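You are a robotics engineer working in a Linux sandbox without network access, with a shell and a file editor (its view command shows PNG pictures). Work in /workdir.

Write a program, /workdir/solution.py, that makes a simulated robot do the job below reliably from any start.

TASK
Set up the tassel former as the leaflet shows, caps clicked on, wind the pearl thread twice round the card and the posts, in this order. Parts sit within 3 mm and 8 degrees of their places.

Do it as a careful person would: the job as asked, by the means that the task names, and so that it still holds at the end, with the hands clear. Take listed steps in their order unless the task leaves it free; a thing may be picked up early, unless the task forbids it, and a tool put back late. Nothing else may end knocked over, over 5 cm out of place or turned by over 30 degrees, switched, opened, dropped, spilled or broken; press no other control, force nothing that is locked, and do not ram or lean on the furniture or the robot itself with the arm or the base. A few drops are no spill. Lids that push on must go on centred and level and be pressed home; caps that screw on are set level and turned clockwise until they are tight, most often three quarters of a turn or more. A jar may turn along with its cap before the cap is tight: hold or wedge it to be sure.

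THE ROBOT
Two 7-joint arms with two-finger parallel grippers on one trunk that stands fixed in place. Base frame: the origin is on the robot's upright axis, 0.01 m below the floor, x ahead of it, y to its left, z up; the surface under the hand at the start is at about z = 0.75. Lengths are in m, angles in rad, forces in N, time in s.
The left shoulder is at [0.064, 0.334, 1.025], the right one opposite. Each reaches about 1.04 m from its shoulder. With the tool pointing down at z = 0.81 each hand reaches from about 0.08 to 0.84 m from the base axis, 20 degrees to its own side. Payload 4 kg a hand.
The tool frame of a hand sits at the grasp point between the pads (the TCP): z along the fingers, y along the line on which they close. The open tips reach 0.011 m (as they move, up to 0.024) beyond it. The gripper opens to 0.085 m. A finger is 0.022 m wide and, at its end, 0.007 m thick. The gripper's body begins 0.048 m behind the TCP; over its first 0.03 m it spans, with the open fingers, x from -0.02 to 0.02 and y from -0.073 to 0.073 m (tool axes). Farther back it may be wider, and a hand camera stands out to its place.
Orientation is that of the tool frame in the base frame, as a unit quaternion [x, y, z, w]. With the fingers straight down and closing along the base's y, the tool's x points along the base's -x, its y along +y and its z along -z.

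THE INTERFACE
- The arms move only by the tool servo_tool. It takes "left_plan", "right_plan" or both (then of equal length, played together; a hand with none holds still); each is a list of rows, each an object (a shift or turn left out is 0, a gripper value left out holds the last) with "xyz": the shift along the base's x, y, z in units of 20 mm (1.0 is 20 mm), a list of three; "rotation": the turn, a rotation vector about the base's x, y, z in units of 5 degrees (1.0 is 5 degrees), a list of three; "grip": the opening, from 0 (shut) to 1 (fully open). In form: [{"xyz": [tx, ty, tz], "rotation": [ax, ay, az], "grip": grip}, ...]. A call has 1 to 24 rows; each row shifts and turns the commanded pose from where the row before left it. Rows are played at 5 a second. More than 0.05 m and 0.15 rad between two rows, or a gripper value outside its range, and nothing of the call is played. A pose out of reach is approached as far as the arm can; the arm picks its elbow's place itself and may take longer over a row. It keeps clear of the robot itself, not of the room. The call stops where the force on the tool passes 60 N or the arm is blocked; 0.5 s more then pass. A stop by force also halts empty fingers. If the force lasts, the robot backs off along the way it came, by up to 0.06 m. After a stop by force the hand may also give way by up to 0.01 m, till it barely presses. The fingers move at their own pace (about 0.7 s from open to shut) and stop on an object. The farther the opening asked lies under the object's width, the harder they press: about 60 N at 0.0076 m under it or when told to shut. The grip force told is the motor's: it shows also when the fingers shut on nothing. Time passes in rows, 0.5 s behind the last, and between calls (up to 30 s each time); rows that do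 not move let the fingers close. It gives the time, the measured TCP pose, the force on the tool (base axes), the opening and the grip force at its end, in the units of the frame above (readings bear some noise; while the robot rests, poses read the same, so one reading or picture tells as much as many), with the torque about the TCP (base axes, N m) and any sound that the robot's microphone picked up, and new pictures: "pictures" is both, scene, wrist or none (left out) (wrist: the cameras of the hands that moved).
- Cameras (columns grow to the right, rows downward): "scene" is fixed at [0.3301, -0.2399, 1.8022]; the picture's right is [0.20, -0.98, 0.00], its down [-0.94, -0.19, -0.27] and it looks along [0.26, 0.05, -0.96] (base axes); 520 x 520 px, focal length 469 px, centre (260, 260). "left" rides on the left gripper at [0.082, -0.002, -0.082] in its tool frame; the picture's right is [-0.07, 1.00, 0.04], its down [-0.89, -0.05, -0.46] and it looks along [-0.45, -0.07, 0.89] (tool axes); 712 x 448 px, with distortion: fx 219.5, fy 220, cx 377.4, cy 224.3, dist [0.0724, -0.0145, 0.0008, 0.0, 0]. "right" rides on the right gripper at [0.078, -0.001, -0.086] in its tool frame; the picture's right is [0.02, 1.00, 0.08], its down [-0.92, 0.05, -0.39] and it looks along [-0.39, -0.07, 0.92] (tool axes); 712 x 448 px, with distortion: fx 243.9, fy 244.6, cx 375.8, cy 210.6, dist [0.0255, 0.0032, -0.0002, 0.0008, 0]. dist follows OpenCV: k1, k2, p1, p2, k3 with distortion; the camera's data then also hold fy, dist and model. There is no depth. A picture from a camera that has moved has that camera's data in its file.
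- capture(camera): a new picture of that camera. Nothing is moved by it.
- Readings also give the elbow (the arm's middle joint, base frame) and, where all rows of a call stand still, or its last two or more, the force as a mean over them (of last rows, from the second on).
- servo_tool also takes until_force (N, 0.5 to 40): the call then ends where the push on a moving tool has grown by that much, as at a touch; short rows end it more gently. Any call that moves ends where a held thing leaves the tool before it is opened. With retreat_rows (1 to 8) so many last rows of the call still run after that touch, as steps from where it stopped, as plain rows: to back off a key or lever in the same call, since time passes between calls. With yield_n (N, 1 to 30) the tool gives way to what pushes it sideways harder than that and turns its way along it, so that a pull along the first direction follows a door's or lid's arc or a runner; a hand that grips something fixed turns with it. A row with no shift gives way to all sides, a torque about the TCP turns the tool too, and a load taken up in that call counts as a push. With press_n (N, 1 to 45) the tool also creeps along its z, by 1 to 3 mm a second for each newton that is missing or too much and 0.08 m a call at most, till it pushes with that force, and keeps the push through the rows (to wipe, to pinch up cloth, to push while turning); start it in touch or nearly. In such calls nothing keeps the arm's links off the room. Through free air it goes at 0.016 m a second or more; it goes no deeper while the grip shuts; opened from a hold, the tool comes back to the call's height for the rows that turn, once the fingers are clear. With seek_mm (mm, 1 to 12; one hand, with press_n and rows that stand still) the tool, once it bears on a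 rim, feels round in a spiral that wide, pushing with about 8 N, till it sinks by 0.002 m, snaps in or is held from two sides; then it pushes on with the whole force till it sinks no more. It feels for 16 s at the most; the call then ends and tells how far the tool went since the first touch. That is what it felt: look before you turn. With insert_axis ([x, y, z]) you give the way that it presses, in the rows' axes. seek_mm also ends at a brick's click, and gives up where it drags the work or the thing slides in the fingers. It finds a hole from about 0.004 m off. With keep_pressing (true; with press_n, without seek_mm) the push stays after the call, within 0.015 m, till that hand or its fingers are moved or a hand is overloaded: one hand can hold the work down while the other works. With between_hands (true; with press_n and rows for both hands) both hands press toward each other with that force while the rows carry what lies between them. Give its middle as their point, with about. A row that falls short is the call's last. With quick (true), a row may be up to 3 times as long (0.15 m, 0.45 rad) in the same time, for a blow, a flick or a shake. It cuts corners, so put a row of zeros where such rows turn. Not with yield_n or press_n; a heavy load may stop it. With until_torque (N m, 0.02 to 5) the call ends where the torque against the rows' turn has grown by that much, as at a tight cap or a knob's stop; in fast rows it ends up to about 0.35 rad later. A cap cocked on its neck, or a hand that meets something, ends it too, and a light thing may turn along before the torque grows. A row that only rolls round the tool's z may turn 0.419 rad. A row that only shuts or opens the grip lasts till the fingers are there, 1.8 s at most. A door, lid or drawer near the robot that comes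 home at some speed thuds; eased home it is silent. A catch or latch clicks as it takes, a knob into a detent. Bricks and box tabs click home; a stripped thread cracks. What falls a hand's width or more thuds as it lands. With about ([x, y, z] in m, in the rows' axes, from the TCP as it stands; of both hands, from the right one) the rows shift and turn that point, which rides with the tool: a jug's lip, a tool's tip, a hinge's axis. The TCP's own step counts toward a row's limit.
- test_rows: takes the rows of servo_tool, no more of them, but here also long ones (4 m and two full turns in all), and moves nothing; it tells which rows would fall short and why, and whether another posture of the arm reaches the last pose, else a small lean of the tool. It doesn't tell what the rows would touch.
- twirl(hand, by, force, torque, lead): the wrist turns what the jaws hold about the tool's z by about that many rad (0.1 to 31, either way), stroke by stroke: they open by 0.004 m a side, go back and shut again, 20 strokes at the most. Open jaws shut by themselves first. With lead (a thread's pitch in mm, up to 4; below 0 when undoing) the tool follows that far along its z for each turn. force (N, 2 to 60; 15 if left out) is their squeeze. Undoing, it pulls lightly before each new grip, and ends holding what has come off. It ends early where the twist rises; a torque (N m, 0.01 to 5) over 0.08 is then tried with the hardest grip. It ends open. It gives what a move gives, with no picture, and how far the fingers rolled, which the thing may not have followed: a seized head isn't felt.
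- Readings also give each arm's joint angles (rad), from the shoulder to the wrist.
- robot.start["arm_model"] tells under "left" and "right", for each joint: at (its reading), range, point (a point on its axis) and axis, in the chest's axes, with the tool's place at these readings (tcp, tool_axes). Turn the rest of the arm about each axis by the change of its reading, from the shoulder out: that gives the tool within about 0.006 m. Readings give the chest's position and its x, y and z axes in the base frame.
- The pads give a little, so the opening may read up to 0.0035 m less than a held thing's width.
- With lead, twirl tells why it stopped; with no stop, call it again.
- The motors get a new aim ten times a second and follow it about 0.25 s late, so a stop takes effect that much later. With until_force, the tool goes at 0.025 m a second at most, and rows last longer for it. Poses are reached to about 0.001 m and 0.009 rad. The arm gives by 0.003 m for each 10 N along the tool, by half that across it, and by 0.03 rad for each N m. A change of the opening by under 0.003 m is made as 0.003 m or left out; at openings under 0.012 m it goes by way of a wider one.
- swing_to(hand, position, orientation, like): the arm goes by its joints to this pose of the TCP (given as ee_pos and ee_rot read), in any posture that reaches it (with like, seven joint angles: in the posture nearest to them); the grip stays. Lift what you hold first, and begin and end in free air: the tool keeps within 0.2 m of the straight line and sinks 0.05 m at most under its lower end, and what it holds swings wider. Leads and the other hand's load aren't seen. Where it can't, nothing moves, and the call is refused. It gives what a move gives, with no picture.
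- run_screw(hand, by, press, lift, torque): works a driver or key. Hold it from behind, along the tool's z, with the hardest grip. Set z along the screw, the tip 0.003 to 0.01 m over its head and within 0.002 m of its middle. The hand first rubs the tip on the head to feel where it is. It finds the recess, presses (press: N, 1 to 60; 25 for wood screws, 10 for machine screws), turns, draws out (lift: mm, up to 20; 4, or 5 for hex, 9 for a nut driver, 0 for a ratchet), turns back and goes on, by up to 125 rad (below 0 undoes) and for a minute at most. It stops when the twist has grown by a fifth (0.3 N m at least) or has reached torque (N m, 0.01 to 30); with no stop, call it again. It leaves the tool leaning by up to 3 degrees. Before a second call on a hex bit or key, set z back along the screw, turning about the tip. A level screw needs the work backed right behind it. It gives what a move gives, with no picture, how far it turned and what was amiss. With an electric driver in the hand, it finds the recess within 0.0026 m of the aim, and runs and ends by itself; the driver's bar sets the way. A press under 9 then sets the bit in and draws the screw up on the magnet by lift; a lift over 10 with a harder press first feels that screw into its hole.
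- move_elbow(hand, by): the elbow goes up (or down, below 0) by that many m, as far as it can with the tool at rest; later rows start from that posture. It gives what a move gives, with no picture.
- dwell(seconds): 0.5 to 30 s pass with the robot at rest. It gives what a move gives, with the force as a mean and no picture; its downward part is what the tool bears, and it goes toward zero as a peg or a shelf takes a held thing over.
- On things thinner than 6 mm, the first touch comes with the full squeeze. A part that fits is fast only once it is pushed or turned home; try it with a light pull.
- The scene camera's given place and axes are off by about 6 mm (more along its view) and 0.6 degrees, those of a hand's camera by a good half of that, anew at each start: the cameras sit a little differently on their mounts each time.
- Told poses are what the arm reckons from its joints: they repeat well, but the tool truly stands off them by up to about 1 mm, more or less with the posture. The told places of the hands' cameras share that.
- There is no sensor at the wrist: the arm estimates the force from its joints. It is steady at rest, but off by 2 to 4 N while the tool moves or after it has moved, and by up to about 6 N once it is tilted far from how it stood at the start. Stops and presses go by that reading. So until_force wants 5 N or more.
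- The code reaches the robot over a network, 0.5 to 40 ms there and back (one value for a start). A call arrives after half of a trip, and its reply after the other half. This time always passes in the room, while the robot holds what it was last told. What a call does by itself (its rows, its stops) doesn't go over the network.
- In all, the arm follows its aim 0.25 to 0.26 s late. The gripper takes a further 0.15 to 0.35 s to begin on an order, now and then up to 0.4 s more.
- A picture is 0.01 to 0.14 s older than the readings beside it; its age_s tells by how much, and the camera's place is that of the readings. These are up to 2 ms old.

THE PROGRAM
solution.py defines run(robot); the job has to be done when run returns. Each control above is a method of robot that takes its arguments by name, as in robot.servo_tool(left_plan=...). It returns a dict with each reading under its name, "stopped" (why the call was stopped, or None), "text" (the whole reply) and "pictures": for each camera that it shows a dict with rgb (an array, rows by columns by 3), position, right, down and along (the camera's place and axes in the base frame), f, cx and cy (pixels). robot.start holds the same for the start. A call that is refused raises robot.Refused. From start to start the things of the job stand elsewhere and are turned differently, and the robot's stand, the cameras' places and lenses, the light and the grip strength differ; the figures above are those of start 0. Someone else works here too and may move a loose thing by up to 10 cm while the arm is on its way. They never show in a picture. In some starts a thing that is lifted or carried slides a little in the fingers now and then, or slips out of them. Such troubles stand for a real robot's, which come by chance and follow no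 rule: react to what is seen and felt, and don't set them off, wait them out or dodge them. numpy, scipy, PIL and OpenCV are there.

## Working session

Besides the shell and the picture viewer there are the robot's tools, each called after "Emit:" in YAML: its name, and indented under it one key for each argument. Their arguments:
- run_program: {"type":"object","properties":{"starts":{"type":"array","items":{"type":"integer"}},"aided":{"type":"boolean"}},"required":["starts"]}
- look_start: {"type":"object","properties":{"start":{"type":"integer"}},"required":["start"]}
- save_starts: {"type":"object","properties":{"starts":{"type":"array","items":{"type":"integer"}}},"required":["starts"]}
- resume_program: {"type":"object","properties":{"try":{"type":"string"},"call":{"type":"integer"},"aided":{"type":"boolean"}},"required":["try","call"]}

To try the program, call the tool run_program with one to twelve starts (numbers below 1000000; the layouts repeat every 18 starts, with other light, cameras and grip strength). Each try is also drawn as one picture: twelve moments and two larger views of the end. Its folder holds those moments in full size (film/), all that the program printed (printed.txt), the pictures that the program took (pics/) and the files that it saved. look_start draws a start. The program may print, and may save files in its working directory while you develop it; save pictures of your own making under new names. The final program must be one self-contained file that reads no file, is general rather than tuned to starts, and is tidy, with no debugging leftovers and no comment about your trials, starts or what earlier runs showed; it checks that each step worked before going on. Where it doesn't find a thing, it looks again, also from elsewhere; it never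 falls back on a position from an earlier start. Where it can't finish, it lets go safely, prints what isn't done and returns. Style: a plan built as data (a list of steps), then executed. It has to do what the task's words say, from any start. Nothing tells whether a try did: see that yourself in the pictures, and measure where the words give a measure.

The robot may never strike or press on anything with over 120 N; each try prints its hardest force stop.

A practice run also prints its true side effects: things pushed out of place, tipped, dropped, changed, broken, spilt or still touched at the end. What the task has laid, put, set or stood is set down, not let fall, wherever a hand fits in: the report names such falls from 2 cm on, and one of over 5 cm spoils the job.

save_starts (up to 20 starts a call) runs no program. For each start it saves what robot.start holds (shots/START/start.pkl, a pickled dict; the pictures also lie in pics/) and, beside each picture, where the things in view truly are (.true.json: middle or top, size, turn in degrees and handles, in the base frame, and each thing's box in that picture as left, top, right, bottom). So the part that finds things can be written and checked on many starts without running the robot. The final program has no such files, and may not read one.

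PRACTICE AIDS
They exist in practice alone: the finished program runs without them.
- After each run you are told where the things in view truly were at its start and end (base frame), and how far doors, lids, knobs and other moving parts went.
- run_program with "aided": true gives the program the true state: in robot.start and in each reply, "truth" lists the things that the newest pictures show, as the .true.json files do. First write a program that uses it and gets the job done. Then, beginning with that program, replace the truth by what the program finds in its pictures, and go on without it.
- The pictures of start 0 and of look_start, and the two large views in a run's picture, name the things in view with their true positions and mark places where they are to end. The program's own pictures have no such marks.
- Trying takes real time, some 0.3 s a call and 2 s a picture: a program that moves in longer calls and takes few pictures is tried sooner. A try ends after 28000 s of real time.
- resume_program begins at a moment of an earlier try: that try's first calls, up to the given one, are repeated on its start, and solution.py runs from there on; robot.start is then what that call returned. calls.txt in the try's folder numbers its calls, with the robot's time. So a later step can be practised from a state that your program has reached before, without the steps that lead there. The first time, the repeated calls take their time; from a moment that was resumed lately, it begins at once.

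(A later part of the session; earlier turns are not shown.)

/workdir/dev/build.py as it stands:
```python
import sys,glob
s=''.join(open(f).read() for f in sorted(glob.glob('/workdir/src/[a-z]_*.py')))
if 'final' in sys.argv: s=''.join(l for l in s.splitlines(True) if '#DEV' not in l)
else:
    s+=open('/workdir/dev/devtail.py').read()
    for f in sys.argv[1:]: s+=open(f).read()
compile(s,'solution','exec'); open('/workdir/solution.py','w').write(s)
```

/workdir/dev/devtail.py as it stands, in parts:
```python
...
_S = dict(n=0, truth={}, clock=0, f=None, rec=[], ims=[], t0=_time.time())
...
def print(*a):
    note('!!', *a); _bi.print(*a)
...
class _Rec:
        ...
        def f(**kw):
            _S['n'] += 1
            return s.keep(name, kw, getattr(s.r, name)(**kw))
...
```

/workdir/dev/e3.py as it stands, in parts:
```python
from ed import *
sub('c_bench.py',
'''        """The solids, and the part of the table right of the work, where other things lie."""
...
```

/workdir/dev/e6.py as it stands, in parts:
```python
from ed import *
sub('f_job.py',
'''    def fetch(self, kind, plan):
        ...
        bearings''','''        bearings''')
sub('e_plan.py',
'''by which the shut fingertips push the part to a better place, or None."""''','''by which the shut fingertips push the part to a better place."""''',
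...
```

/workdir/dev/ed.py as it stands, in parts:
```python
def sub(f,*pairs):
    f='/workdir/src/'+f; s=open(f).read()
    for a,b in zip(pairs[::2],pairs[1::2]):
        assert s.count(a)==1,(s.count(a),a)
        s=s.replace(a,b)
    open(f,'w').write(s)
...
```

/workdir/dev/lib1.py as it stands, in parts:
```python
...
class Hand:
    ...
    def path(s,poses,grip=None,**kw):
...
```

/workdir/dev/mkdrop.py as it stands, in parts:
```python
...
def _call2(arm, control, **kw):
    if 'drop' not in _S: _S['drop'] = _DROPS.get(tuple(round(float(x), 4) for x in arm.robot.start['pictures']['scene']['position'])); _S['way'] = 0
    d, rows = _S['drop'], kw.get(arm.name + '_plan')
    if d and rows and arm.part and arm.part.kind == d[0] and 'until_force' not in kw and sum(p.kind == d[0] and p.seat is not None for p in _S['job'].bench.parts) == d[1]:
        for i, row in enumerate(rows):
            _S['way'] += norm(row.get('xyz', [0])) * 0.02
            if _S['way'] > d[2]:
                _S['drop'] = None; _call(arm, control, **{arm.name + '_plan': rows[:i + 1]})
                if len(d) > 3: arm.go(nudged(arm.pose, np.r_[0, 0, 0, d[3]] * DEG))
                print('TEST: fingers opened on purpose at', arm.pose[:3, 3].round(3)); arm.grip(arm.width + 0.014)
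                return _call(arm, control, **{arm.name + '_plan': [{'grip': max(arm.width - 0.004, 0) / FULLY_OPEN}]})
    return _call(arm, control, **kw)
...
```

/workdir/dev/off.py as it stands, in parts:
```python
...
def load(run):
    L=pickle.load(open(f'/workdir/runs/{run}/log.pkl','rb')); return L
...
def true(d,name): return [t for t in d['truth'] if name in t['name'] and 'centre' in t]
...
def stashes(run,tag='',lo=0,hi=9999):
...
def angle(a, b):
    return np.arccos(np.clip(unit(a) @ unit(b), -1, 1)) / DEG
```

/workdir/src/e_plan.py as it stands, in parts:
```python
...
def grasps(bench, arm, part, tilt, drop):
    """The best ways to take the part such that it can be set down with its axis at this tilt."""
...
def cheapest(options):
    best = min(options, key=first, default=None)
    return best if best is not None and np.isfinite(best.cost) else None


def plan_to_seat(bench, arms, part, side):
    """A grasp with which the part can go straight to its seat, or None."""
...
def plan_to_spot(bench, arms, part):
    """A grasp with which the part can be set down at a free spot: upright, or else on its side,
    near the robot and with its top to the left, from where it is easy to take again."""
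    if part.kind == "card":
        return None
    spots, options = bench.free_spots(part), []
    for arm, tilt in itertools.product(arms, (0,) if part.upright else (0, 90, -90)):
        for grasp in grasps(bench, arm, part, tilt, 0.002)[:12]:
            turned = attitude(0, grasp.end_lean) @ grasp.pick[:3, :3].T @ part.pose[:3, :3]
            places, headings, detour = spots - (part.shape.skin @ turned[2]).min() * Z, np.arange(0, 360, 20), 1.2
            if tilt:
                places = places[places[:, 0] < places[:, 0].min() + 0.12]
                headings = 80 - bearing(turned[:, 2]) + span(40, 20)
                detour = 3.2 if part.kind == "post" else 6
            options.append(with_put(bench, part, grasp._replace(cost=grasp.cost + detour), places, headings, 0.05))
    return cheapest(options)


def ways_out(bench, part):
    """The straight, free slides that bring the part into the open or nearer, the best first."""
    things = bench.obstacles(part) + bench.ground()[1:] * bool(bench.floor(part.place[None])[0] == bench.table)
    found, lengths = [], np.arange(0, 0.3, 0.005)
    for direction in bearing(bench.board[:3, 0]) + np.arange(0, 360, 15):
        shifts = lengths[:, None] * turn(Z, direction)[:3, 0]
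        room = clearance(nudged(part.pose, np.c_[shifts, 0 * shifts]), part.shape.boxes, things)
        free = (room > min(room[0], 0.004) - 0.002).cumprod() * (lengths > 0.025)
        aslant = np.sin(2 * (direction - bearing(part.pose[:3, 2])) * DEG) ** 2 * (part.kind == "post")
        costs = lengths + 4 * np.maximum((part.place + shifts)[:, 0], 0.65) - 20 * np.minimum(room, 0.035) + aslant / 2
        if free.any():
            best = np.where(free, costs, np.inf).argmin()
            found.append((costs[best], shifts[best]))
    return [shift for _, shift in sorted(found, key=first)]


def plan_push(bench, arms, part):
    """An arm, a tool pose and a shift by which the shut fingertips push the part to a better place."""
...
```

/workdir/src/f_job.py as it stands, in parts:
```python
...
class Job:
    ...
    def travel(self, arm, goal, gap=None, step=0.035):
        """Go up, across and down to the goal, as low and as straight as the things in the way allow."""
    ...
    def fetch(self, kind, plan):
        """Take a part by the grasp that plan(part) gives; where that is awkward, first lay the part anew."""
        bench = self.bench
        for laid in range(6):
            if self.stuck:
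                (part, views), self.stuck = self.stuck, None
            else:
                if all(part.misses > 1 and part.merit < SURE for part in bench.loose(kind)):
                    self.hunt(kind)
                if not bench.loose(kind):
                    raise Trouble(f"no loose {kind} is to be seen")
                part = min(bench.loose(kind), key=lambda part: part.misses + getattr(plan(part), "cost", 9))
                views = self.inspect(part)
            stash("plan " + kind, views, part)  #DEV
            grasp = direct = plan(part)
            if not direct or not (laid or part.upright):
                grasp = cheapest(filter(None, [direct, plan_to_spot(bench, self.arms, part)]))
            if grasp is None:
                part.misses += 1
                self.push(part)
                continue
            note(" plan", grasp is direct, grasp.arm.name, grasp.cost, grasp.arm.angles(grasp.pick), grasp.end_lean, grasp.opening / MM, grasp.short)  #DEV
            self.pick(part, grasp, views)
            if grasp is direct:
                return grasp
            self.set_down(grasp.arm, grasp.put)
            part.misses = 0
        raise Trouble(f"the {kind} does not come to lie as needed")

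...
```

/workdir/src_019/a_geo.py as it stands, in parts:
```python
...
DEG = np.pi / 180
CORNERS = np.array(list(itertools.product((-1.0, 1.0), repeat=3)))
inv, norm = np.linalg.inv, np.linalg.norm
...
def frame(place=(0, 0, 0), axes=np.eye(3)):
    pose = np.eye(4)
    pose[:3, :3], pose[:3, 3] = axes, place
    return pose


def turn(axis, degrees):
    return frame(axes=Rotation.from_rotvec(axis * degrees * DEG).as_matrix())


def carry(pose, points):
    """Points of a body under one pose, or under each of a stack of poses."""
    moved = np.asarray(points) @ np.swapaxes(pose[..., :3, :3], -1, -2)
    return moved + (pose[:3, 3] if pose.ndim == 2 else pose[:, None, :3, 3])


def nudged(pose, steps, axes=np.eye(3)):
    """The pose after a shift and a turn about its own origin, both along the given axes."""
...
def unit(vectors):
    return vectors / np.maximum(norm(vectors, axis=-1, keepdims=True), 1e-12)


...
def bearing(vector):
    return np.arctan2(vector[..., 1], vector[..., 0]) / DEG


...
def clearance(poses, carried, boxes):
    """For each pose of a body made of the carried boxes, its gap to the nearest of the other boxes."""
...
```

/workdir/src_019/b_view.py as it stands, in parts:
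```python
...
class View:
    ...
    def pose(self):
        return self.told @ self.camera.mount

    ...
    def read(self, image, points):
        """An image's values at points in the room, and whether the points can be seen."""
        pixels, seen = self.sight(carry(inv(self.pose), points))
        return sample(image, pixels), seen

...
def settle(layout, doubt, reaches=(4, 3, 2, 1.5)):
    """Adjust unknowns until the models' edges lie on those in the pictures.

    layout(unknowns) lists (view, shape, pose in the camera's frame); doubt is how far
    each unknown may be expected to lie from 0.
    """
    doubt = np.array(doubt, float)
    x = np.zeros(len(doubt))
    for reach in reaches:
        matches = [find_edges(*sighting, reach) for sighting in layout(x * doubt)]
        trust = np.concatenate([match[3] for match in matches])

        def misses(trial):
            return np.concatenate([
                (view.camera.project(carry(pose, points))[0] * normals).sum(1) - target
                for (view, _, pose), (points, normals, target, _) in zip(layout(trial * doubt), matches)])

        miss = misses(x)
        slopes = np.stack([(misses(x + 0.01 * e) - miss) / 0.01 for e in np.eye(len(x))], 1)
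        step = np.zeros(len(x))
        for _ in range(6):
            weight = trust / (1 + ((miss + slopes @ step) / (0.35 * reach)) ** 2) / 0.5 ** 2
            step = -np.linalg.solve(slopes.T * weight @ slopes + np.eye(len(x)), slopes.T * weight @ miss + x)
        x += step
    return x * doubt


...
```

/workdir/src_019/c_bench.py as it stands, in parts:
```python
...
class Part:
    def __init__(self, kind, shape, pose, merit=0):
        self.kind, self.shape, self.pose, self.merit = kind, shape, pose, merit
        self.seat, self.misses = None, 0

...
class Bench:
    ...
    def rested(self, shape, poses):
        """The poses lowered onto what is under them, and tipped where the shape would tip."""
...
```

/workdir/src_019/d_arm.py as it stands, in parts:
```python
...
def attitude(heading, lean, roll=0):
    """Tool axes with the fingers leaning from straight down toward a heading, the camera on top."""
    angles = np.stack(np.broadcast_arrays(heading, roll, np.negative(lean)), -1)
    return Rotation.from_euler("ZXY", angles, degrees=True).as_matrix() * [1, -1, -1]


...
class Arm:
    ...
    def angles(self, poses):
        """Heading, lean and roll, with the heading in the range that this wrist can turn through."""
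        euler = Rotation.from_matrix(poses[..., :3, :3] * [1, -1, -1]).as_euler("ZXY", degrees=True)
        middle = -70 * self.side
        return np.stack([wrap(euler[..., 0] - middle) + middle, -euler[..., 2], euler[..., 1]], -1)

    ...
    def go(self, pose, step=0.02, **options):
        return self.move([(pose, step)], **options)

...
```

```bash
cd /workdir/dev; python3 - <<'E'
s=open('mkdrop.py').read()
s=s.replace("""if len(d) > 3: arm.go(nudged(arm.pose, np.r_[0, 0, 0, d[3]] * DEG))""",
"""if len(d) == 4: arm.go(nudged(arm.pose, np.r_[0, 0, 0, d[3]] * DEG))
                if len(d) > 4:
                    b = _S['job'].bench; axes = attitude(*d[4])
                    _S['job'].travel(arm, frame(carry(b.board, np.array(d[3]) * b.k) - axes @ arm.hold[:3, 3], axes))""")
open('mkdrop.py','w').write(s)
E
python3 - <<'E'
import json,glob
for s in range(18,36):
    T=json.load(open(glob.glob(f'/workdir/shots/{s}/pics/*scene*.true.json')[0]))
    T=T if isinstance(T,list) else T.get('things',T)
    o={t['name']:t for t in T}
    b=[t for t in T if 'board' in t['name']][0]; l=[t for t in T if 'leaf' in t['name']]
    print(s,b.get('centre'),b.get('yaw'),[(x['name'],x.get('centre')) for x in l][:1])
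E
```

```text
18 [0.598, -0.245, 0.763] -86.0 []
19 [0.593, -0.174, 0.763] -91.0 [('former leaflet', [0.857, -0.201, 0.882])]
20 [0.616, -0.133, 0.747] -94.0 []Traceback (most recent call last):
  File "<stdin>", line 6, in <module>
IndexError: list index out of range
```

```bash
cd /workdir/dev; grep -c "len(d) > 4" mkdrop.py; cat > t68.py <<'E'
from off import *
import os
for d in sorted(glob.glob('/workdir/runs/021_*')+glob.glob('/workdir/runs/019_*')):
    run=os.path.basename(d).replace('start','')
    for s,job,V,part in list(stashes(run,'step 2'))[-1:]:
        b=job.bench; P,h=b.leaflet[0]; c=carry(inv(b.board)@P,CORNERS*h)
        print(run,int(run.split('_')[1])%18,b.board[:3,3],'stand',carry(inv(b.board),b.stand[:3,3])/b.k,'leaflet foot',c[:,0].min()/b.k)
E
python3 t68.py | sort -k2 -n
```

```text
1
019_126 0 [ 0.6  -0.25  0.76] stand [23.31 -5.93  0.  ] leaflet foot 140.13784168312267
021_1008 0 [ 0.6  -0.25  0.76] stand [23.29 -5.79  0.  ] leaflet foot 140.4748781473518
019_127 1 [ 0.59 -0.17  0.76] stand [20.98 -2.73  0.  ] leaflet foot 164.44580561359336
019_128 2 [ 0.62 -0.13  0.74] stand [ 8.44 24.6   0.  ] leaflet foot 157.3676675025449
019_129 3 [ 0.61 -0.11  0.74] stand [  6.33 -11.65   0.  ] leaflet foot 152.7288534161956
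019_130 4 [ 0.7  -0.1   0.75] stand [17.14 17.39  0.  ] leaflet foot 134.5351466304199
019_131 5 [ 0.66 -0.19  0.75] stand [16.23 -7.61  0.  ] leaflet foot 164.4664878513349
021_132 6 [ 0.66 -0.15  0.75] stand [23.43  0.05  0.  ] leaflet foot 150.20027761942205
021_133 7 [ 0.67 -0.07  0.75] stand [  4.05 -18.68   0.  ] leaflet foot 179.653195223235
021_134 8 [ 0.63 -0.16  0.76] stand [-7.34 -1.79  0.  ] leaflet foot 177.25786025428556
021_135 9 [ 0.63 -0.24  0.74] stand [-6.87 -8.67  0.  ] leaflet foot 144.96734782484629
021_136 10 [ 0.61 -0.15  0.76] stand [ 1.44 18.39  0.  ] leaflet foot 158.9660387335479
021_137 11 [ 0.69 -0.11  0.74] stand [19.94  6.98  0.  ] leaflet foot 149.5727003799588
021_138 12 [ 0.71 -0.17  0.75] stand [  6.8  -21.72   0.  ] leaflet foot 147.1933914919845
019_121 13 [ 0.69 -0.16  0.76] stand [-10.29  14.18   0.  ] leaflet foot 142.16000853015845
021_139 13 [ 0.69 -0.16  0.76] stand [-10.37  14.87   0.  ] leaflet foot 141.28510542878456
019_122 14 [ 0.65 -0.22  0.75] stand [19.18 15.12  0.  ] leaflet foot 140.73965091656584
019_50 14 [ 0.65 -0.22  0.75] stand [19.49 15.13  0.  ] leaflet foot 140.77176884460636
021_140 14 [ 0.65 -0.21  0.75] stand [18.68 15.11  0.  ] leaflet foot 139.93992904363026
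019_123 15 [ 0.68 -0.17  0.74] stand [ 12.13 -13.8    0.  ] leaflet foot 147.15327262199523
021_141 15 [ 0.68 -0.17  0.74] stand [ 12.2  -13.85   0.  ] leaflet foot 147.83666896056184
019_124 16 [ 0.62 -0.16  0.75] stand [ 9.28 26.6   0.  ] leaflet foot 164.25384674760076
019_125 17 [ 0.68 -0.14  0.74] stand [-7.68 -8.25  0.  ] leaflet foot 169.10807926872215
021_1007 17 [ 0.68 -0.14  0.74] stand [-7.71 -8.18  0.  ] leaflet foot 168.6507730603145
```

```bash
cd /workdir/dev; python3 mkdrop.py "{18:('post',0,0.02,(130,-100,110),(70,62)),35:('bead',0,0.2,(145,-10,100),(0,25)),23:('post',1,0.02,(140,20,130),(70,62)),27:('cap',0,0.02,(140,-10,110),(0,25)),31:('bead',0,0.2,(138,10,100),(0,28)),29:('collar',1,0.02,(145,0,110),(0,30))}" && python3 build.py drop.py; cat sum.py
```

```text
# sum.py NNN : troubles and key figures of a batch
import sys,glob,re
for d in sorted(glob.glob('/workdir/runs/%s_start*'%sys.argv[1]),key=lambda d:int(d.split('start')[1])):
    L=open(d+'/log.txt').read().splitlines(); print('---',d.split('/')[-1])
    for l in L:
        if ('!!' in l and 'is set up' not in l) or 'WOUND' in l or 'END' in l or ' hunt' in l or ('heard/stop' in l and 'snap' not in l) or ('survey' in l and 'None' in l): print(' ',re.sub(r'\{.*','',l)[:130])
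```

Emit:
run_program:
  starts: [18,35,23,27,31,29]
  aided: true

```text
start 18: the program ran to its end; ended at 941 s after 399 calls; force stops 0; side effects: none; picture: runs/022_start18/film.png
truly, at the start (base frame, m): grooved post middle [0.647, -0.351, 0.815], turned 81.0 degrees; post collar middle [0.522, -0.25, 0.764], turned 148.0 degrees; grooved post middle [0.676, -0.426, 0.815], turned 94.0 degrees; post collar middle [0.496, -0.068, 0.764], turned -169.0 degrees; laminate former card middle [0.606, -0.401, 0.796], turned -86.0 degrees; red post cap middle [0.508, -0.389, 0.767], turned 145.0 degrees; red post cap middle [0.648, -0.517, 0.758], turned 19.0 degrees; pearl thread middle [0.758, 0.2, 0.753]; card top [0.619, -0.222, 0.831], turned 92.0 degrees; winding stand middle [0.62, -0.249, 0.776], turned -88.0 degrees; maroon winding board middle [0.598, -0.245, 0.763], turned -86.0 degrees
truly, at the end (base frame, m): grooved post middle [0.619, -0.222, 0.83], turned 92.0 degrees; post collar middle [0.621, -0.277, 0.798], turned 92.0 degrees; grooved post middle [0.621, -0.276, 0.83], turned 92.0 degrees; post collar middle [0.619, -0.222, 0.798], turned 92.0 degrees; laminate former card middle [0.62, -0.249, 0.84], turned -88.0 degrees; red post cap middle [0.621, -0.276, 0.887], turned -129.0 degrees; red post cap middle [0.619, -0.222, 0.887], turned 84.0 degrees; pearl thread middle [0.671, -0.13, 0.781]; card top [0.619, -0.222, 0.831], turned 92.0 degrees; teal end bead middle [0.588, -0.347, 0.767], turned -40.0 degrees; winding stand middle [0.62, -0.249, 0.776], turned -88.0 degrees; maroon winding board middle [0.598, -0.245, 0.763], turned -86.0 degrees; pink kurti middle [0.605, -0.777, 0.781], its own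 corners (two of the hem, then the upper outer ends) [[0.605, -0.698, 0.751], [0.609, -0.77, 0.751], [0.504, -0.821, 0.751], [0.685, -0.727, 0.751]], the middle of its top edge [0.577, -0.86, 0.755], 20% lying open; former leaflet middle [0.853, -0.283, 0.882], turned -93.0 degrees
TEST: fingers opened on purpose at [ 0.715 -0.357  0.896]
right post in its socket: the post slipped out of the fingers
The former is set up and the thread is wound twice round it.

start 35: the program ran to its end; ended at 698 s after 294 calls; force stops 0; side effects: none; picture: runs/022_start35/film.png
truly, at the start (base frame, m): grooved post middle [0.773, -0.236, 0.801], turned 112.0 degrees; post collar middle [0.521, -0.017, 0.741], turned 61.0 degrees; grooved post middle [0.761, -0.316, 0.801], turned 96.0 degrees; post collar middle [0.539, -0.325, 0.741], turned -34.0 degrees; laminate former card middle [0.69, -0.294, 0.782], turned -84.0 degrees; red post cap middle [0.684, -0.417, 0.744], turned -123.0 degrees; red post cap middle [0.764, -0.382, 0.744], turned 176.0 degrees; pearl thread middle [0.777, 0.331, 0.739]; card top [0.661, -0.122, 0.817], turned 110.0 degrees; winding stand middle [0.67, -0.148, 0.761], turned -70.0 degrees; maroon winding board middle [0.677, -0.139, 0.748], turned -84.0 degrees; pink kurti middle [0.715, -0.659, 0.767], its own corners (two of the hem, then the upper outer ends) [[0.706, -0.58, 0.737], [0.718, -0.652, 0.737], [0.62, -0.713, 0.737], [0.789, -0.6, 0.737]], the middle of its top edge [0.697, -0.744, 0.74], 20% lying open; brass bush middle [0.774, 0.094, 1.393], turned -87.0 degrees; brass bush middle [0.777, 0.039, 1.393], turned -87.0 degrees; black spacer middle [0.771, 0.154, 1.398], turned -87.0 degrees; brass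 bush middle [0.78, -0.016, 1.393], turned -87.0 degrees
truly, at the end (base frame, m): grooved post middle [0.661, -0.122, 0.816], turned 110.0 degrees; post collar middle [0.661, -0.122, 0.784], turned 110.0 degrees; grooved post middle [0.68, -0.173, 0.816], turned 110.0 degrees; post collar middle [0.679, -0.174, 0.784], turned -70.0 degrees; laminate former card middle [0.67, -0.148, 0.826], turned -70.0 degrees; red post cap middle [0.68, -0.173, 0.872], turned -111.0 degrees; red post cap middle [0.661, -0.122, 0.872], turned -90.0 degrees; pearl thread middle [0.729, -0.027, 0.769]; card top [0.661, -0.122, 0.817], turned 110.0 degrees; teal end bead middle [0.651, -0.254, 0.753], turned 0.0 degrees; pink kurti middle [0.715, -0.659, 0.767], its own corners (two of the hem, then the upper outer ends) [[0.706, -0.58, 0.737], [0.718, -0.652, 0.737], [0.62, -0.713, 0.737], [0.789, -0.6, 0.737]], the middle of its top edge [0.697, -0.744, 0.74], 20% lying open; winding stand middle [0.67, -0.148, 0.761], turned -70.0 degrees
thread wound twice round the finished former: there is no free way for the left hand
The former is set up and the thread is wound twice round it.

start 23: the program ran to its end; ended at 1774 s after 681 calls; force stops 0; side effects: none; picture: runs/022_start23/film.png
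truly, at the start (base frame, m): grooved post middle [0.721, -0.301, 0.814], turned 102.0 degrees; post collar middle [0.572, 0.047, 0.759], turned 112.0 degrees; grooved post middle [0.685, -0.402, 0.814], turned 84.0 degrees; post collar middle [0.586, -0.015, 0.761], turned -67.0 degrees; laminate former card middle [0.643, -0.354, 0.794], turned -97.0 degrees; red post cap middle [0.528, -0.463, 0.754], turned 84.0 degrees; red post cap middle [0.546, -0.073, 0.754], turned 60.0 degrees; pearl thread middle [0.913, 0.178, 0.748]; card top [0.688, -0.172, 0.831], turned 73.0 degrees; winding stand middle [0.679, -0.2, 0.772], turned -107.0 degrees; maroon winding board middle [0.665, -0.191, 0.759], turned -97.0 degrees
truly, at the end (base frame, m): grooved post middle [0.671, -0.228, 0.83], turned 73.0 degrees; post collar middle [0.572, 0.047, 0.759], turned 112.0 degrees; grooved post middle [0.469, -0.364, 0.754], turned 120.0 degrees; post collar middle [0.586, -0.015, 0.761], turned -67.0 degrees; laminate former card middle [0.643, -0.354, 0.794], turned -97.0 degrees; red post cap middle [0.528, -0.463, 0.754], turned 84.0 degrees; red post cap middle [0.546, -0.073, 0.754], turned 60.0 degrees; pearl thread middle [0.913, 0.178, 0.748]; card top [0.688, -0.172, 0.831], turned 73.0 degrees; pink kurti middle [0.622, -0.722, 0.777], its own corners (two of the hem, then the upper outer ends) [[0.627, -0.643, 0.746], [0.627, -0.716, 0.746], [0.519, -0.76, 0.746], [0.705, -0.677, 0.746]], the middle of its top edge [0.59, -0.803, 0.75], 20% lying open; winding stand middle [0.679, -0.2, 0.772], turned -107.0 degrees; maroon winding board middle [0.665, -0.19, 0.759], turned -97.0 degrees; teal end bead middle [0.833, 0.348, 0.754], turned 64.0 degrees
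TEST: fingers opened on purpose at [ 0.793 -0.218  0.918]
left post in its socket: the post slipped out of the fingers
left post in its socket: the post is no longer under the hand
left post in its socket: the post does not come to lie as needed
left post in its socket: the post does not come to lie as needed
left post in its socket: the post does not come to lie as needed
left post in its socket: the post does not come to lie as needed
Not done: left post in its socket; collar on the right post; collar on the left post; card in the grooves; cap clicked on the right post; cap clicked on the left post; thread wound twice round the finished former

start 27: the program ran to its end; ended at 1014 s after 412 calls; force stops 0; side effects: none; picture: runs/022_start27/film.png
truly, at the start (base frame, m): grooved post middle [0.699, -0.367, 0.803], turned 92.0 degrees; post collar middle [0.573, 0.049, 0.74], turned 78.0 degrees; grooved post middle [0.701, -0.431, 0.803], turned 92.0 degrees; post collar middle [0.493, -0.194, 0.746], turned 8.0 degrees; laminate former card middle [0.628, -0.401, 0.783], turned -88.0 degrees; red post cap middle [0.561, -0.488, 0.743], turned 156.0 degrees; red post cap middle [0.498, -0.331, 0.743], turned -2.0 degrees; pearl thread middle [0.682, 0.109, 0.739]; card top [0.614, -0.216, 0.82], turned 102.0 degrees; teal end bead middle [0.533, 0.159, 0.742], turned 145.0 degrees
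truly, at the end (base frame, m): grooved post middle [0.626, -0.273, 0.819], turned 102.0 degrees; post collar middle [0.626, -0.273, 0.785], turned 102.0 degrees; grooved post middle [0.614, -0.217, 0.819], turned 102.0 degrees; post collar middle [0.615, -0.217, 0.785], turned -78.0 degrees; laminate former card middle [0.62, -0.245, 0.83], turned -78.0 degrees; red post cap middle [0.626, -0.273, 0.879], turned 114.0 degrees; red post cap middle [0.614, -0.217, 0.879], turned -140.0 degrees; pearl thread middle [0.666, -0.136, 0.769]; card top [0.614, -0.216, 0.82], turned 102.0 degrees; teal end bead middle [0.557, -0.345, 0.752], turned -110.0 degrees; winding stand middle [0.62, -0.245, 0.762], turned -78.0 degrees; maroon winding board middle [0.627, -0.236, 0.748], turned -88.0 degrees; pink kurti middle [0.661, -0.769, 0.766], its own corners (two of the hem, then the upper outer ends) [[0.654, -0.69, 0.736], [0.664, -0.762, 0.735], [0.564, -0.821, 0.735], [0.736, -0.712, 0.735]], the middle of its top edge [0.64, -0.853, 0.739], 20% lying open
TEST: fingers opened on purpose at [ 0.757 -0.242  0.868]
cap clicked on the right post: the cap slipped out of the fingers
cap clicked on the left post: the cap is no longer under the hand
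The former is set up and the thread is wound twice round it.

start 31: the program ran to its end; ended at 738 s after 309 calls; force stops 0; side effects: none; picture: runs/022_start31/film.png
truly, at the start (base frame, m): grooved post middle [0.76, -0.289, 0.816], turned 92.0 degrees; post collar middle [0.549, -0.053, 0.758], turned 48.0 degrees; grooved post middle [0.738, -0.36, 0.816], turned 93.0 degrees; post collar middle [0.59, -0.201, 0.762], turned 51.0 degrees; laminate former card middle [0.69, -0.324, 0.796], turned -88.0 degrees; red post cap middle [0.663, -0.268, 0.765], turned -108.0 degrees; red post cap middle [0.562, -0.308, 0.756], turned -57.0 degrees; pearl thread middle [0.813, 0.227, 0.751]; card top [0.672, -0.117, 0.833], turned 99.0 degrees; winding stand middle [0.677, -0.146, 0.774], turned -81.0 degrees; maroon winding board middle [0.688, -0.16, 0.76], turned -88.0 degrees; teal end bead middle [0.663, 0.279, 0.756], turned 108.0 degrees
truly, at the end (base frame, m): grooved post middle [0.672, -0.118, 0.831], turned 99.0 degrees; post collar middle [0.673, -0.118, 0.798], turned -81.0 degrees; grooved post middle [0.682, -0.174, 0.831], turned 99.0 degrees; post collar middle [0.682, -0.175, 0.798], turned 99.0 degrees; laminate former card middle [0.677, -0.146, 0.842], turned -80.0 degrees; red post cap middle [0.682, -0.173, 0.891], turned -2.0 degrees; red post cap middle [0.672, -0.118, 0.891], turned -59.0 degrees; pearl thread middle [0.752, -0.04, 0.781]; card top [0.672, -0.117, 0.833], turned 99.0 degrees; teal end bead middle [0.656, -0.248, 0.764], turned 153.0 degrees; pink kurti middle [0.724, -0.692, 0.779], its own corners (two of the hem, then the upper outer ends) [[0.717, -0.613, 0.748], [0.727, -0.685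, 0.748], [0.627, -0.744, 0.748], [0.799, -0.635, 0.748]], the middle of its top edge [0.703, -0.777, 0.752], 20% lying open; winding stand middle [0.677, -0.146, 0.774], turned -81.0 degrees; maroon winding board middle [0.688, -0.16, 0.76], turned -88.0 degrees
TEST: fingers opened on purpose at [ 0.818 -0.145  0.875]
thread wound twice round the finished former: the bead slipped out of the fingers
The former is set up and the thread is wound twice round it.

start 29: the program ran to its end; ended at 724 s after 314 calls; force stops 0; side effects: none; picture: runs/022_start29/film.png
truly, at the start (base frame, m): grooved post middle [0.755, -0.217, 0.799], turned 95.0 degrees; post collar middle [0.595, 0.005, 0.748], turned -7.0 degrees; grooved post middle [0.751, -0.302, 0.799], turned 89.0 degrees; post collar middle [0.55, -0.1, 0.738], turned 159.0 degrees; laminate former card middle [0.682, -0.27, 0.78], turned -91.0 degrees; red post cap middle [0.599, -0.303, 0.751], turned 81.0 degrees; red post cap middle [0.711, -0.399, 0.741], turned 48.0 degrees; pearl thread middle [0.745, 0.311, 0.738]; card top [0.701, -0.078, 0.816], turned 103.0 degrees; winding stand middle [0.708, -0.105, 0.759], turned -77.0 degrees; maroon winding board middle [0.689, -0.111, 0.746], turned -91.0 degrees
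truly, at the end (base frame, m): grooved post middle [0.715, -0.132, 0.815], turned 103.0 degrees; post collar middle [0.714, -0.133, 0.782], turned -77.0 degrees; grooved post middle [0.702, -0.078, 0.815], turned 103.0 degrees; post collar middle [0.702, -0.078, 0.782], turned 103.0 degrees; laminate former card middle [0.708, -0.106, 0.826], turned -77.0 degrees; red post cap middle [0.702, -0.079, 0.873], turned 145.0 degrees; red post cap middle [0.715, -0.132, 0.873], turned 118.0 degrees; pearl thread middle [0.732, 0.012, 0.768]; card top [0.702, -0.078, 0.816], turned 103.0 degrees; pink kurti middle [0.695, -0.644, 0.764], its own corners (two of the hem, then the upper outer ends) [[0.693, -0.565, 0.734], [0.699, -0.637, 0.734], [0.596, -0.691, 0.734], [0.774, -0.591, 0.734]], the middle of its top edge [0.671, -0.728, 0.738], 20% lying open; teal end bead middle [0.666, -0.209, 0.75], turned 176.0 degrees
collar on the left post: there is no free way for the left hand
The former is set up and the thread is wound twice round it.
```

```bash
cd /workdir/dev; grep -E "plan|push|!!|inspect|hunt| over" ../runs/022_start23/log.txt | head -60 | cut -c1-150; echo; grep -E "plan|push|!!|hunt" ../runs/022_start18/log.txt | head -14| cut -c1-150; echo;  sed -n '/TEST/,$p' ../runs/022_start27/log.txt | grep -E "plan|push|!!|inspect|hunt| over" | cut -c1-150; echo; sed -n '/TEST/,$p' ../runs/022_start31/log.txt | grep -E "plan|push|!!|inspect|hunt| over|wind|WOUND" | cut -c1-150
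```

```text
#41 inspect post [0.82] <-0.7 -0.3 -1.0 y-0 t0/0>
#41  plan True right 0.04 [11.8 30.0 0.12] 30.0 31.7 0
#43  over <-0.5 -0.1 -1.0 y0 t0/0> [0.48]
#85 inspect post [0.92] <-0.2 -0.3 -1.1 y-0 t0/0>
#85  plan True right 0.32 [-6.4 30.0 0.04] 30.0 31.7 0
#87  over <-0.1 -0.1 -1.1 y0 t0/0> [0.52]
#94 !! TEST: fingers opened on purpose at [0.79 -0.22 0.92]
#96 !! left post in its socket: the post slipped out of the fingers
#113 hunt post [0.78 1.10 0.74 0.57 0.08 0.08] <0.2 0.7 -2.0 y-55 t89/90>
#117 inspect post [0.70 1.11] <0.1 -0.5 -1.6 y-88 t90/90>
#117  push right [0.81 -0.19 0.78] [53.4 22.0 0.00] [-0.03 -0.28 0.00]
#123  pushed [-0.03 -0.28 -0.00] [-0.60 -0.30 -1.70]
#129 inspect post [-0.09 -0.09] <11.1 -12.7 -5.6 y-69 t90/90>
#133 inspect post [0.61 1.14] <-1.2 -0.6 -1.6 y68 t90/90>
#133  plan False right 6.6 [72.7 0.00 -0.93] 0.36 27.8 0
#137  over <-0.9 -0.6 -1.4 y68 t90/90> [1.10]
#152 inspect post [0.44 1.12] <-0.6 -0.3 -0.5 y62 t90/90>
#152  plan False left 4.7 [-60.0 30.0 0.03] 30.0 27.8 0
#156  over <-0.2 -0.2 -0.5 y61 t90/90> [1.13]
#170 inspect post [0.46 1.11] <-0.5 0.3 -0.6 y-19 t90/90>
#170  plan False left 4.7 [-59.8 30.0 0.13] 30.4 27.8 0
#174  over <-0.3 0.4 -0.6 y-19 t90/90> [1.14]
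#188 inspect post [0.49 1.11] <-0.6 0.2 -0.9 y-18 t90/90>
#188  plan False left 4.7 [-60.1 30.0 0.04] 30.1 27.8 0
#192  over <8.4 -64.7 -0.9 y-16 t90/90> [-0.64]
#192 !! left post in its socket: the post is no longer under the hand
#206 inspect post [-0.32 -0.35] <25.6 -70.6 -3.1 y67 t90/90>
#213 inspect post [0.57 1.11] <-0.3 0.2 -0.6 y-83 t90/90>
#213  plan False left 4.9 [-61.8 30.0 0.37] 30.0 27.8 0
#217  over <-0.1 0.3 -0.6 y-83 t90/90> [1.13]
#232 inspect post [0.58 1.10] <-0.7 -0.2 -0.7 y88 t90/90>
#232  plan False left 4.7 [-60.0 30.0 1.15] 30.0 27.8 0
#236  over <-0.5 0.0 -0.7 y88 t90/90> [1.12]
#250 inspect post [0.46 1.08] <-0.1 0.0 -0.4 y-64 t90/90>
#250  plan False left 4.7 [-60.1 30.0 0.65] 30.3 27.8 0
#254  over <0.1 0.1 -0.4 y-64 t90/90> [1.15]
#269 inspect post [0.47 1.09] <-0.5 0.5 -0.5 y-5 t90/90>
#269  plan False left 4.7 [-59.9 30.0 0.02] 30.2 27.8 0
#273  over <-0.2 0.5 -0.5 y-5 t90/90> [1.15]
#288 inspect post [0.48 1.09] <-0.2 -0.0 -0.7 y87 t90/90>
#288  plan False left 4.7 [-59.9 30.0 -1.16] 30.1 27.8 0
#292  over <0.2 0.2 -0.7 y87 t90/90> [1.11]
#308 inspect post [0.47 1.08] <-0.6 0.9 -0.6 y-74 t90/90>
#308  plan False left 4.7 [-60.3 30.0 0.82] 30.2 27.8 0
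#312  over <-0.2 1.1 -0.6 y-74 t90/90> [1.13]
#319 !! left post in its socket: the post does not come to lie as needed
#333 inspect post [0.48 1.13] <-1.2 0.7 -0.3 y83 t90/90>
#333  plan False left 4.7 [-60.0 30.0 -0.52] 30.1 27.8 0
#337  over <-0.7 0.9 -0.3 y83 t90/90> [1.13]
#351 inspect post [0.48 1.10] <-0.2 0.4 -0.1 y-77 t90/90>
#351  plan False left 4.7 [-59.9 30.0 0.62] 30.1 27.8 0
#355  over <0.1 0.5 -0.1 y-77 t90/90> [1.12]
#369 inspect post [0.50 1.13] <-0.6 0.5 -0.6 y75 t90/90>
#369  plan False left 4.7 [-59.8 30.0 -0.93] 30.3 27.8 0
#373  over <0.0 0.9 -0.6 y74 t90/90> [1.12]
#387 inspect post [0.49 1.10] <-0.3 0.4 -0.5 y76 t90/90>
#387  plan False left 4.7 [-60.1 30.0 -0.79] 30.2 27.8 0
#391  over <0.0 0.8 -0.5 y76 t90/90> [1.13]
#405 inspect post [0.49 1.11] <0.2 0.7 -0.7 y-82 t90/90>
#405  plan False left 4.7 [-60.3 30.0 1.43] 30.2 27.8 0

#42  plan True right 0.04 [-9.6 30.0 -0.01] 30.0 30.7 0
#53 !! TEST: fingers opened on purpose at [0.71 -0.36 0.90]
#55 !! right post in its socket: the post slipped out of the fingers
#71  plan True right 0.08 [4.1 30.0 0.05] 29.9 30.7 0
#103 hunt post [0.91 0.75 0.47 0.15 0.12 -0.04] <0.6 0.0 -1.1 y-0 t90/90>
#107  push right [0.74 -0.42 0.78] [64.1 35.0 0.00] [-0.01 0.14 0.00]
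#111  pushed [-0.01 0.14 0.00] [0.40 -0.90 0.70]
#119  plan False right 5.8 [-88.3 -15.0 0.96] 75.0 23.7 0
#155  plan True right 0.37 [99.7 30.0 0.11] 30.1 30.7 0
#182  plan True right 1.58 [58.2 40.0 0.14] 40.2 48.5 0
#211  plan True right 1.50 [101.0 40.0 0.33] 40.1 48.5 0
#239  plan True right 1.06 [94.0 25.0 2.1] 25.2 15.9 0
#278  plan True right 1.73 [6.1 -0.00 1.09] 0.30 36.3 0
#312  plan True right 1.08 [13.0 20.0 -0.98] 18.3 36.3 0

#189 !! TEST: fingers opened on purpose at [0.76 -0.24 0.87]
#191 !! cap clicked on the right post: the cap slipped out of the fingers
#206 inspect cap [0.95 0.86 0.78 0.83 0.83] <-0.3 0.1 -1.0 y-0 t2/0>
#206  plan True right 1.48 [85.1 10.0 0.50] 11.8 37.6 0
#208  over <-0.1 0.1 -0.5 y-0 t2/0> [0.95]
#241 hunt cap [1.25 1.24 1.25 1.20 1.17 1.15] <1.0 0.9 1.2 y-0 t164/180>
#247 inspect cap [0.83 0.71 1.07 1.08 1.08] <0.2 0.8 -0.1 y-0 t175/180>
#247  push right [0.76 -0.28 0.77] [31.7 22.0 0.00] [-0.01 0.31 0.00]
#251  pushed [-0.00 0.06 0.01] [-0.40 0.10 -0.20]
#260 inspect cap [0.82 0.81 1.20 1.17 1.17] <-1.2 1.3 0.9 y-0 t165/180>
#260  plan False right 10.9 [52.9 55.0 13.1] -42.7 37.6 0
#262  over <-1.1 1.9 0.9 y-0 t165/180> [1.16]
#278 inspect cap [0.64 0.92 0.50 0.53 0.52] <0.2 0.5 -0.8 y0 t93/90>
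#278  plan False left 4.2 [-43.4 60.0 -0.00] -33.5 37.6 0
#282  over <0.3 0.6 -0.8 y0 t93/90> [0.85]
#300 inspect cap [0.93 0.84 0.78 0.80 0.80] <0.0 0.0 -1.1 y-0 t2/0>
#300  plan True right 1.30 [8.5 5.0 0.50] 6.9 37.6 0
#302  over <-29.9 -76.6 -0.5 y-0 t2/0> [-0.51]
#302 !! cap clicked on the left post: the cap is no longer under the hand
#317 inspect cap [-0.62 -0.61 -0.69 -0.71 -0.71] <-22.3 -69.7 1.6 y-0 t92/0>
#325 inspect cap [0.96 0.85 0.78 0.82 0.84] <0.0 0.4 -0.8 y-0 t1/0>
#325  plan True right 1.12 [2.7 15.0 -0.79] 15.8 37.6 0
#327  over <0.3 0.5 -0.6 y-0 t1/0> [0.73]
#361 inspect bead [0.86] <0.3 -0.0 0.9 y0 t92/0>
#361  plan True right 0.56 [-29.5 20.0 0.00] 20.0 31.7 0
#365  over <0.4 0.1 0.9 y0 t92/0> [0.69]
#391 inspect bead [-0.43] <47.1 -7.4 -0.9 y-0 t86/113>
#397 inspect bead [0.85] <0.4 0.0 0.4 y-0 t88/113>
#412 !! The former is set up and the thread is wound twice round it.

#245 !! TEST: fingers opened on purpose at [0.82 -0.14 0.88]
#247 !! thread wound twice round the finished former: the bead slipped out of the fingers
#254 hunt bead [0.69 0.64] <-0.6 0.3 0.4 y0 t91/113>
#258 inspect bead [0.67] <0.9 -0.5 -0.0 y0 t112/113>
#258  push right [0.81 -0.17 0.78] [61.8 35.0 0.00] [-0.01 0.28 0.00]
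#263  pushed [-0.01 0.28 0.00] [2.1 -0.20 -1.20]
#271 inspect bead [-0.51] <-24.0 63.2 0.1 y-0 t91/180>
#277 inspect bead [0.98] <-0.1 0.3 1.5 y-0 t89/180>
#277  plan True right 3.0 [-14.8 55.0 0.00] 55.0 31.6 0
#279  over <-0.1 0.4 1.5 y-0 t89/180> [0.77]
#284  wind -3.8 16.4 [1.80 -1.50 -0.30]
#285  wind -84.2 16.4 [1.90 -1.30 -1.40]
#286  wind -182.7 16.4 [1.90 -2.1 -0.80]
#287  wind -279.3 16.4 [1.70 -0.50 -0.80]
#288  wind -360.2 16.4 [0.80 -0.70 -0.60]
#289  wind -441.3 16.4 [2.4 -1.50 -0.20]
#290  wind -537.6 16.4 [1.20 -2.3 -0.90]
#291  wind -636.2 16.4 [0.60 -2.1 -1.60]
#292  wind -716.5 16.4 [1.10 -0.90 -0.60]
#293  wind -788.5 16.4 [1.80 -1.20 -0.50]
#302 inspect bead [1.05] <0.5 -0.4 0.3 y0 t87/180>
#308  WOUND -830.5 [0.93 0.96] 2 {-1: [2, 2, 2, 2, 2, 2, 2, 2, 2, 2], 1: [2, 2, 2, 2, 2, 2, 2, 2, 2, 5]}
#309 !! The former is set up and the thread is wound twice round it.
```

```bash
cd /workdir/dev; cat > e7.py <<'E'
from ed import *
sub('e_plan.py','''                detour = 3.2 if part.kind == "post" else 6
''','''                detour = 20 if part.laid else 3.2 if part.kind == "post" else 6
''')
sub('c_bench.py','self.seat, self.misses = None, 0','self.seat, self.misses, self.laid = None, 0, False')
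sub('f_job.py','''            part.misses = 0
        raise''','''            part.misses, part.laid = 0, True
        raise''','for laid in range(6):','for _ in range(6):','not (laid or part.upright)','not (part.laid or part.upright)')
E
python3 e7.py; cat > t69.py <<'E'
from off import *
for s,job,V,part in list(stashes('022_23','plan post',130,330)):
    b=job.bench; part.laid=True
    g=plan_to_spot(b,job.arms,part); d=plan_to_seat(b,job.arms,part,1)
    print(s['n'],part.place,'top',round(bearing(part.pose[:3,2])),d is not None,g.arm.name,round(g.cost,1),g.arm.angles(g.pick),round(g.end_lean),'tilt after',round(angle((g.put@inv(g.pick)@part.pose)[:3,2],Z)),g.put[:3,3])
E
python3 t69.py; cat t61.py | head -40
```

```text
133 [ 0.75 -0.51  0.75] top -107 False right 23.4 [72.74  0.   -0.93] 0 tilt after 90 [ 0.47 -0.18  0.77]
152 [ 0.47 -0.37  0.75] top 120 False right 5.5 [120.05 -15.    -0.03] 75 tilt after 0 [ 0.49 -0.23  0.84]
170 [ 0.47 -0.37  0.75] top 120 False right 5.4 [120.23 -10.    -0.13] 80 tilt after 0 [ 0.49 -0.23  0.84]
188 [ 0.47 -0.37  0.75] top 120 False right 5.4 [119.86 -15.    -0.04] 75 tilt after 0 [ 0.49 -0.23  0.84]
213 [ 0.46 -0.28  0.75] top 118 False right 5.1 [118.17 -10.    -0.37] 80 tilt after 0 [ 0.45 -0.22  0.84]
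# Monte Carlo: chains of plans for caps / collars in any posture
from off import *
kind=sys.argv[1]; N=int(sys.argv[2]); rng=np.random.default_rng(2)
for run in sys.argv[3:]:
  for s,job,V,part in list(stashes(run,'plan '+kind))[-1:]:
    b=job.bench; res=[]; bad=[]; t0=time.time()
    while len(res)<N:
        loc=np.r_[rng.uniform(-260,125),rng.uniform(-330,330),0]; be=rng.uniform(0,360)
        tilt=rng.choice([90,90,90,160,180] if kind=='cap' else [90,90,90,0])
        part.pose=b.rested(part.shape,(frame(carry(b.board,loc*b.k))@turn(Z,be)@turn(Y,tilt)@turn(Z,90*(rng.random()<.5)))[None])[0]; part.misses=0
        if clearance(part.pose[None],part.shape.boxes,[x for q in b.parts if q is not part for x in q.boxes]+b.leaflet)[0]<0: continue
        first_=np.r_[loc[:2],be,angle(part.pose[:3,2],Z)].astype(int).tolist(); chain=[]
        for laid in range(6):
            g=direct=plan_to_seat(b,job.arms,part,1)
            if not direct or not (laid or part.upright): g=cheapest(filter(None,[direct,plan_to_spot(b,job.arms,part)]))
            if g is None: chain.append('X'); break
            chain.append('%s%.0f'%(g.arm.name[0],g.cost))
            if g is direct: break
            part.pose=g.put@inv(g.pick)@part.pose
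        else: chain.append('X')
        res.append('-'.join(chain))
        if 'X' in chain: bad.append((first_,res[-1]))
    print(run,b.stand[:3,3],'%.0fs'%(time.time()-t0),' '.join(res),'\n  BAD',bad,flush=True)Traceback (most recent call last):
  File "/workdir/dev/t69.py", line 5, in <module>
    print(s['n'],part.place,'top',round(bearing(part.pose[:3,2])),d is not None,g.arm.name,round(g.cost,1),g.arm.angles(g.pick),round(g.end_lean),'tilt after',round(angle((g.put@inv(g.pick)@part.pose)[:3,2],Z)),g.put[:3,3])
                                                                                ^^^^^
AttributeError: 'NoneType' object has no attribute 'arm'
```

```bash
cd /workdir/dev; cat > t70.py <<'E'
# Monte Carlo: chains of plans, with pushes; zone trench|near|any
from off import *
kind=sys.argv[1]; N=int(sys.argv[2]); zone=sys.argv[3]; rng=np.random.default_rng(5); tot=[0,0,0]
def settle_(b,part,pose):
    z=pose[:3,2]
    if kind=='bead': R=turn(Z,70)@turn(Y,90)
    elif abs(z[2])>.8: R=turn(Z,bearing(pose[:3,0]))@turn(X,180*(z[2]<0))
    else: R=turn(Z,bearing(z))@turn(Y,90)@turn(Z,90*(abs(pose[2,1])>.7))
    return b.rested(part.shape,(frame(pose[:3,3])@R)[None])[0]
for run in sys.argv[4:]:
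  for s,job,V,part in list(stashes(run,'plan '+kind))[-1:]:
    b=job.bench; res=[]; bad=[]; t0=time.time()
    plan=(lambda: cheapest(grasps(b,job.right,part,0,0))) if kind=='bead' else (lambda: plan_to_seat(b,job.arms,part,1))
    for _ in range(3000):
        if len(res)>=N: break
        x0,x1,y0,y1=dict(trench=(125,185,-230,150),near=(-80,115,-230,110),any=(-260,160,-350,330))[zone]
        loc=np.r_[rng.uniform(x0,x1),rng.uniform(y0,y1),0]
        be=rng.uniform(0,360); tilt=rng.choice(dict(cap=[0,90,90,160,180],collar=[90,0,0]).get(kind,[90]))
        part.pose=b.rested(part.shape,(frame(carry(b.board,loc*b.k))@turn(Z,be)@turn(Y,tilt)@turn(Z,90*(rng.random()<.3)))[None])[0]; part.misses=0; part.laid=False
        if clearance(part.pose[None],part.shape.boxes,[x for q in b.parts if q is not part for x in q.boxes]+b.leaflet)[0]<0: continue
        first_=np.r_[loc[:2],be,angle(part.pose[:3,2],Z)].astype(int).tolist(); chain=[]
        for laid in range(7):
            g=direct=plan()
            if not direct or not (part.laid or part.upright): g=cheapest(filter(None,[direct,plan_to_spot(b,job.arms,part)]))
            if g is None:
                try: p=plan_push(b,job.arms,part)
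                except Trouble: chain.append('X'); break
                part.misses+=1
                sh=p[2]-.02*unit(p[2]); chain.append('P%.0f@%.0f'%(norm(sh)*100,bearing(sh)))
                part.pose=settle_(b,part,frame(sh)@part.pose); continue
            chain.append('%s%.0f'%(g.arm.name[0],g.cost))
            if g is direct: break
            part.pose=settle_(b,part,g.put@inv(g.pick)@part.pose); part.laid=True; part.misses=0
        else: chain.append('X')
        res.append('-'.join(chain)); tot[2 if 'X' in chain else 1 if 'P' in res[-1] else 0]+=1
        if 'X' in chain: bad.append((first_,res[-1],(carry(inv(b.board),part.place)/b.k).astype(int).tolist()))
    print(run,b.stand[:2,3],'%.0fs'%(time.time()-t0),' '.join(r for r in res if 'X' not in r and r.count('-')>1),'\n  BAD',bad,flush=True)
print(kind,zone,'plain/push/fail',tot)
E
(timeout 550 python3 t70.py post 20 any 021_134 021_138 021_140 019_131 019_130 019_126 > /tmp/a.txt 2>&1 &) ; timeout 550 python3 t70.py post 10 trench 021_134 021_138 021_140 019_131 019_130 019_126; sleep 20; cat /tmp/a.txt
```

```text
021_134 [ 0.63 -0.16] 23s P16@-88-P10@-163-r6-r4 
  BAD []
021_138 [ 0.72 -0.19] 38s P27@-96-P7@-171-r6-r0 P13@-96-P15@174-r4 P14@-96-P18@174-r6-r3 P21@-96-P16@174-r6-r5-r1 P26@-96-r6-l5 P30@-96-P8@-171-r4 P16@-96-P16@174-r4 
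  BAD [([136, 146, 268, 89], 'P3@-96-P3@-96-P3@-96-P3@-96-P3@-96-P30@-96-P3@-96-X', [136, -337, -3])]
021_140 [ 0.67 -0.2 ] 21s P20@-96-r5-l1 P6@84-P27@84-r7-r3 P4@84-P29@84-r8-r3 
  BAD [([134, -75, 267, 89], 'P3@84-P3@-96-P3@84-P3@-96-P3@84-P3@-96-P3@84-X', [134, -44, -3])]
019_131 [ 0.68 -0.2 ] 22s P22@83-P19@173-l4 r6-r5-r1 P26@-97-r8-r3 l8-r5-r1 P19@83-P18@173-l5-r0 P20@83-P18@173-r4 
  BAD []
019_130 [ 0.72 -0.08] 100s  
  BAD [([182, -16, 98, 89], 'X', [182, -16, -2]), ([181, -218, 241, 89], 'X', [181, -218, -2]), ([176, -136, 95, 89], 'X', [176, -136, -2]), ([176, -113, 269, 89], 'X', [176, -113, -2]), ([184, 113, 266, 89], 'X', [184, 113, -2]), ([184, 145, 88, 89], 'X', [184, 145, 0]), ([180, -218, 71, 89], 'X', [180, -218, -2]), ([175, -221, 93, 89], 'P3@94-X', [175, -190, -2]), ([125, -8, 88, 90], 'P3@94-P3@-86-P3@94-P3@-86-P3@94-P3@-86-P3@94-X', [125, 21, 5]), ([182, -180, 87, 89], 'X', [182, -180, -2])]
019_126 [ 0.62 -0.25] 16s  
  BAD []
post trench plain/push/fail [30, 18, 12]
021_134 [ 0.63 -0.16] 28s  
  BAD []
021_138 [ 0.72 -0.19] 32s r5-r5-r1 
  BAD []
021_140 [ 0.67 -0.2 ] 30s  
  BAD []
019_131 [ 0.68 -0.2 ] 51s P3@83-P5@-157-r4 r6-r5-r1 l5-r5-r1 l5-r5-r1 
  BAD []
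019_130 [ 0.72 -0.08] 36s r5-l5-r0 l5-r5-r1 
  BAD []
019_126 [ 0.62 -0.25] 31s  
  BAD []
post any plain/push/fail [119, 1, 0]
```

```bash
cd /workdir/dev; python3 - <<'E'
from ed import *
sub('e_plan.py','np.arange(0, 0.3, 0.005)','np.arange(0, 0.4, 0.005)','min(room[0], 0.004) - 0.002)','min(room[0], 0.004) - 0.004)')
sub('f_job.py','        for _ in range(6):\n            if self.stuck','        for _ in range(8):\n            if self.stuck')
E
ls ../runs/020_start1008/pics | tail -30 | tr '\n' ' '; python3 - <<'E'
import cv2,glob,numpy as np
fs=sorted(glob.glob('/workdir/runs/020_start1008/pics/*right.png'),key=lambda f:int(f.split('/')[-1].split('_')[0]))[-8:]
print(fs)
ims=[cv2.imread(f) for f in fs[3:5]]
im=np.hstack(ims); cv2.imwrite('/workdir/v/a.png',(255*(im/255.)**.7).astype(np.uint8))
E
```

```text
517_left.json 517_left.png 520_right.json 520_right.png 524_right.json 524_right.png 527_right.json 527_right.png 529_right.json 529_right.png 532_right.json 532_right.png 535_right.json 535_right.png 538_right.json 538_right.png 540_right.json 540_right.png 543_left.json 543_left.png 545_left.json 545_left.png 547_left.json 547_left.png 550_left.json 550_left.png 553_right.json 553_right.png 558_right.json 558_right.png ['/workdir/runs/020_start1008/pics/527_right.png', '/workdir/runs/020_start1008/pics/529_right.png', '/workdir/runs/020_start1008/pics/532_right.png', '/workdir/runs/020_start1008/pics/535_right.png', '/workdir/runs/020_start1008/pics/538_right.png', '/workdir/runs/020_start1008/pics/540_right.png', '/workdir/runs/020_start1008/pics/553_right.png', '/workdir/runs/020_start1008/pics/558_right.png']
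```

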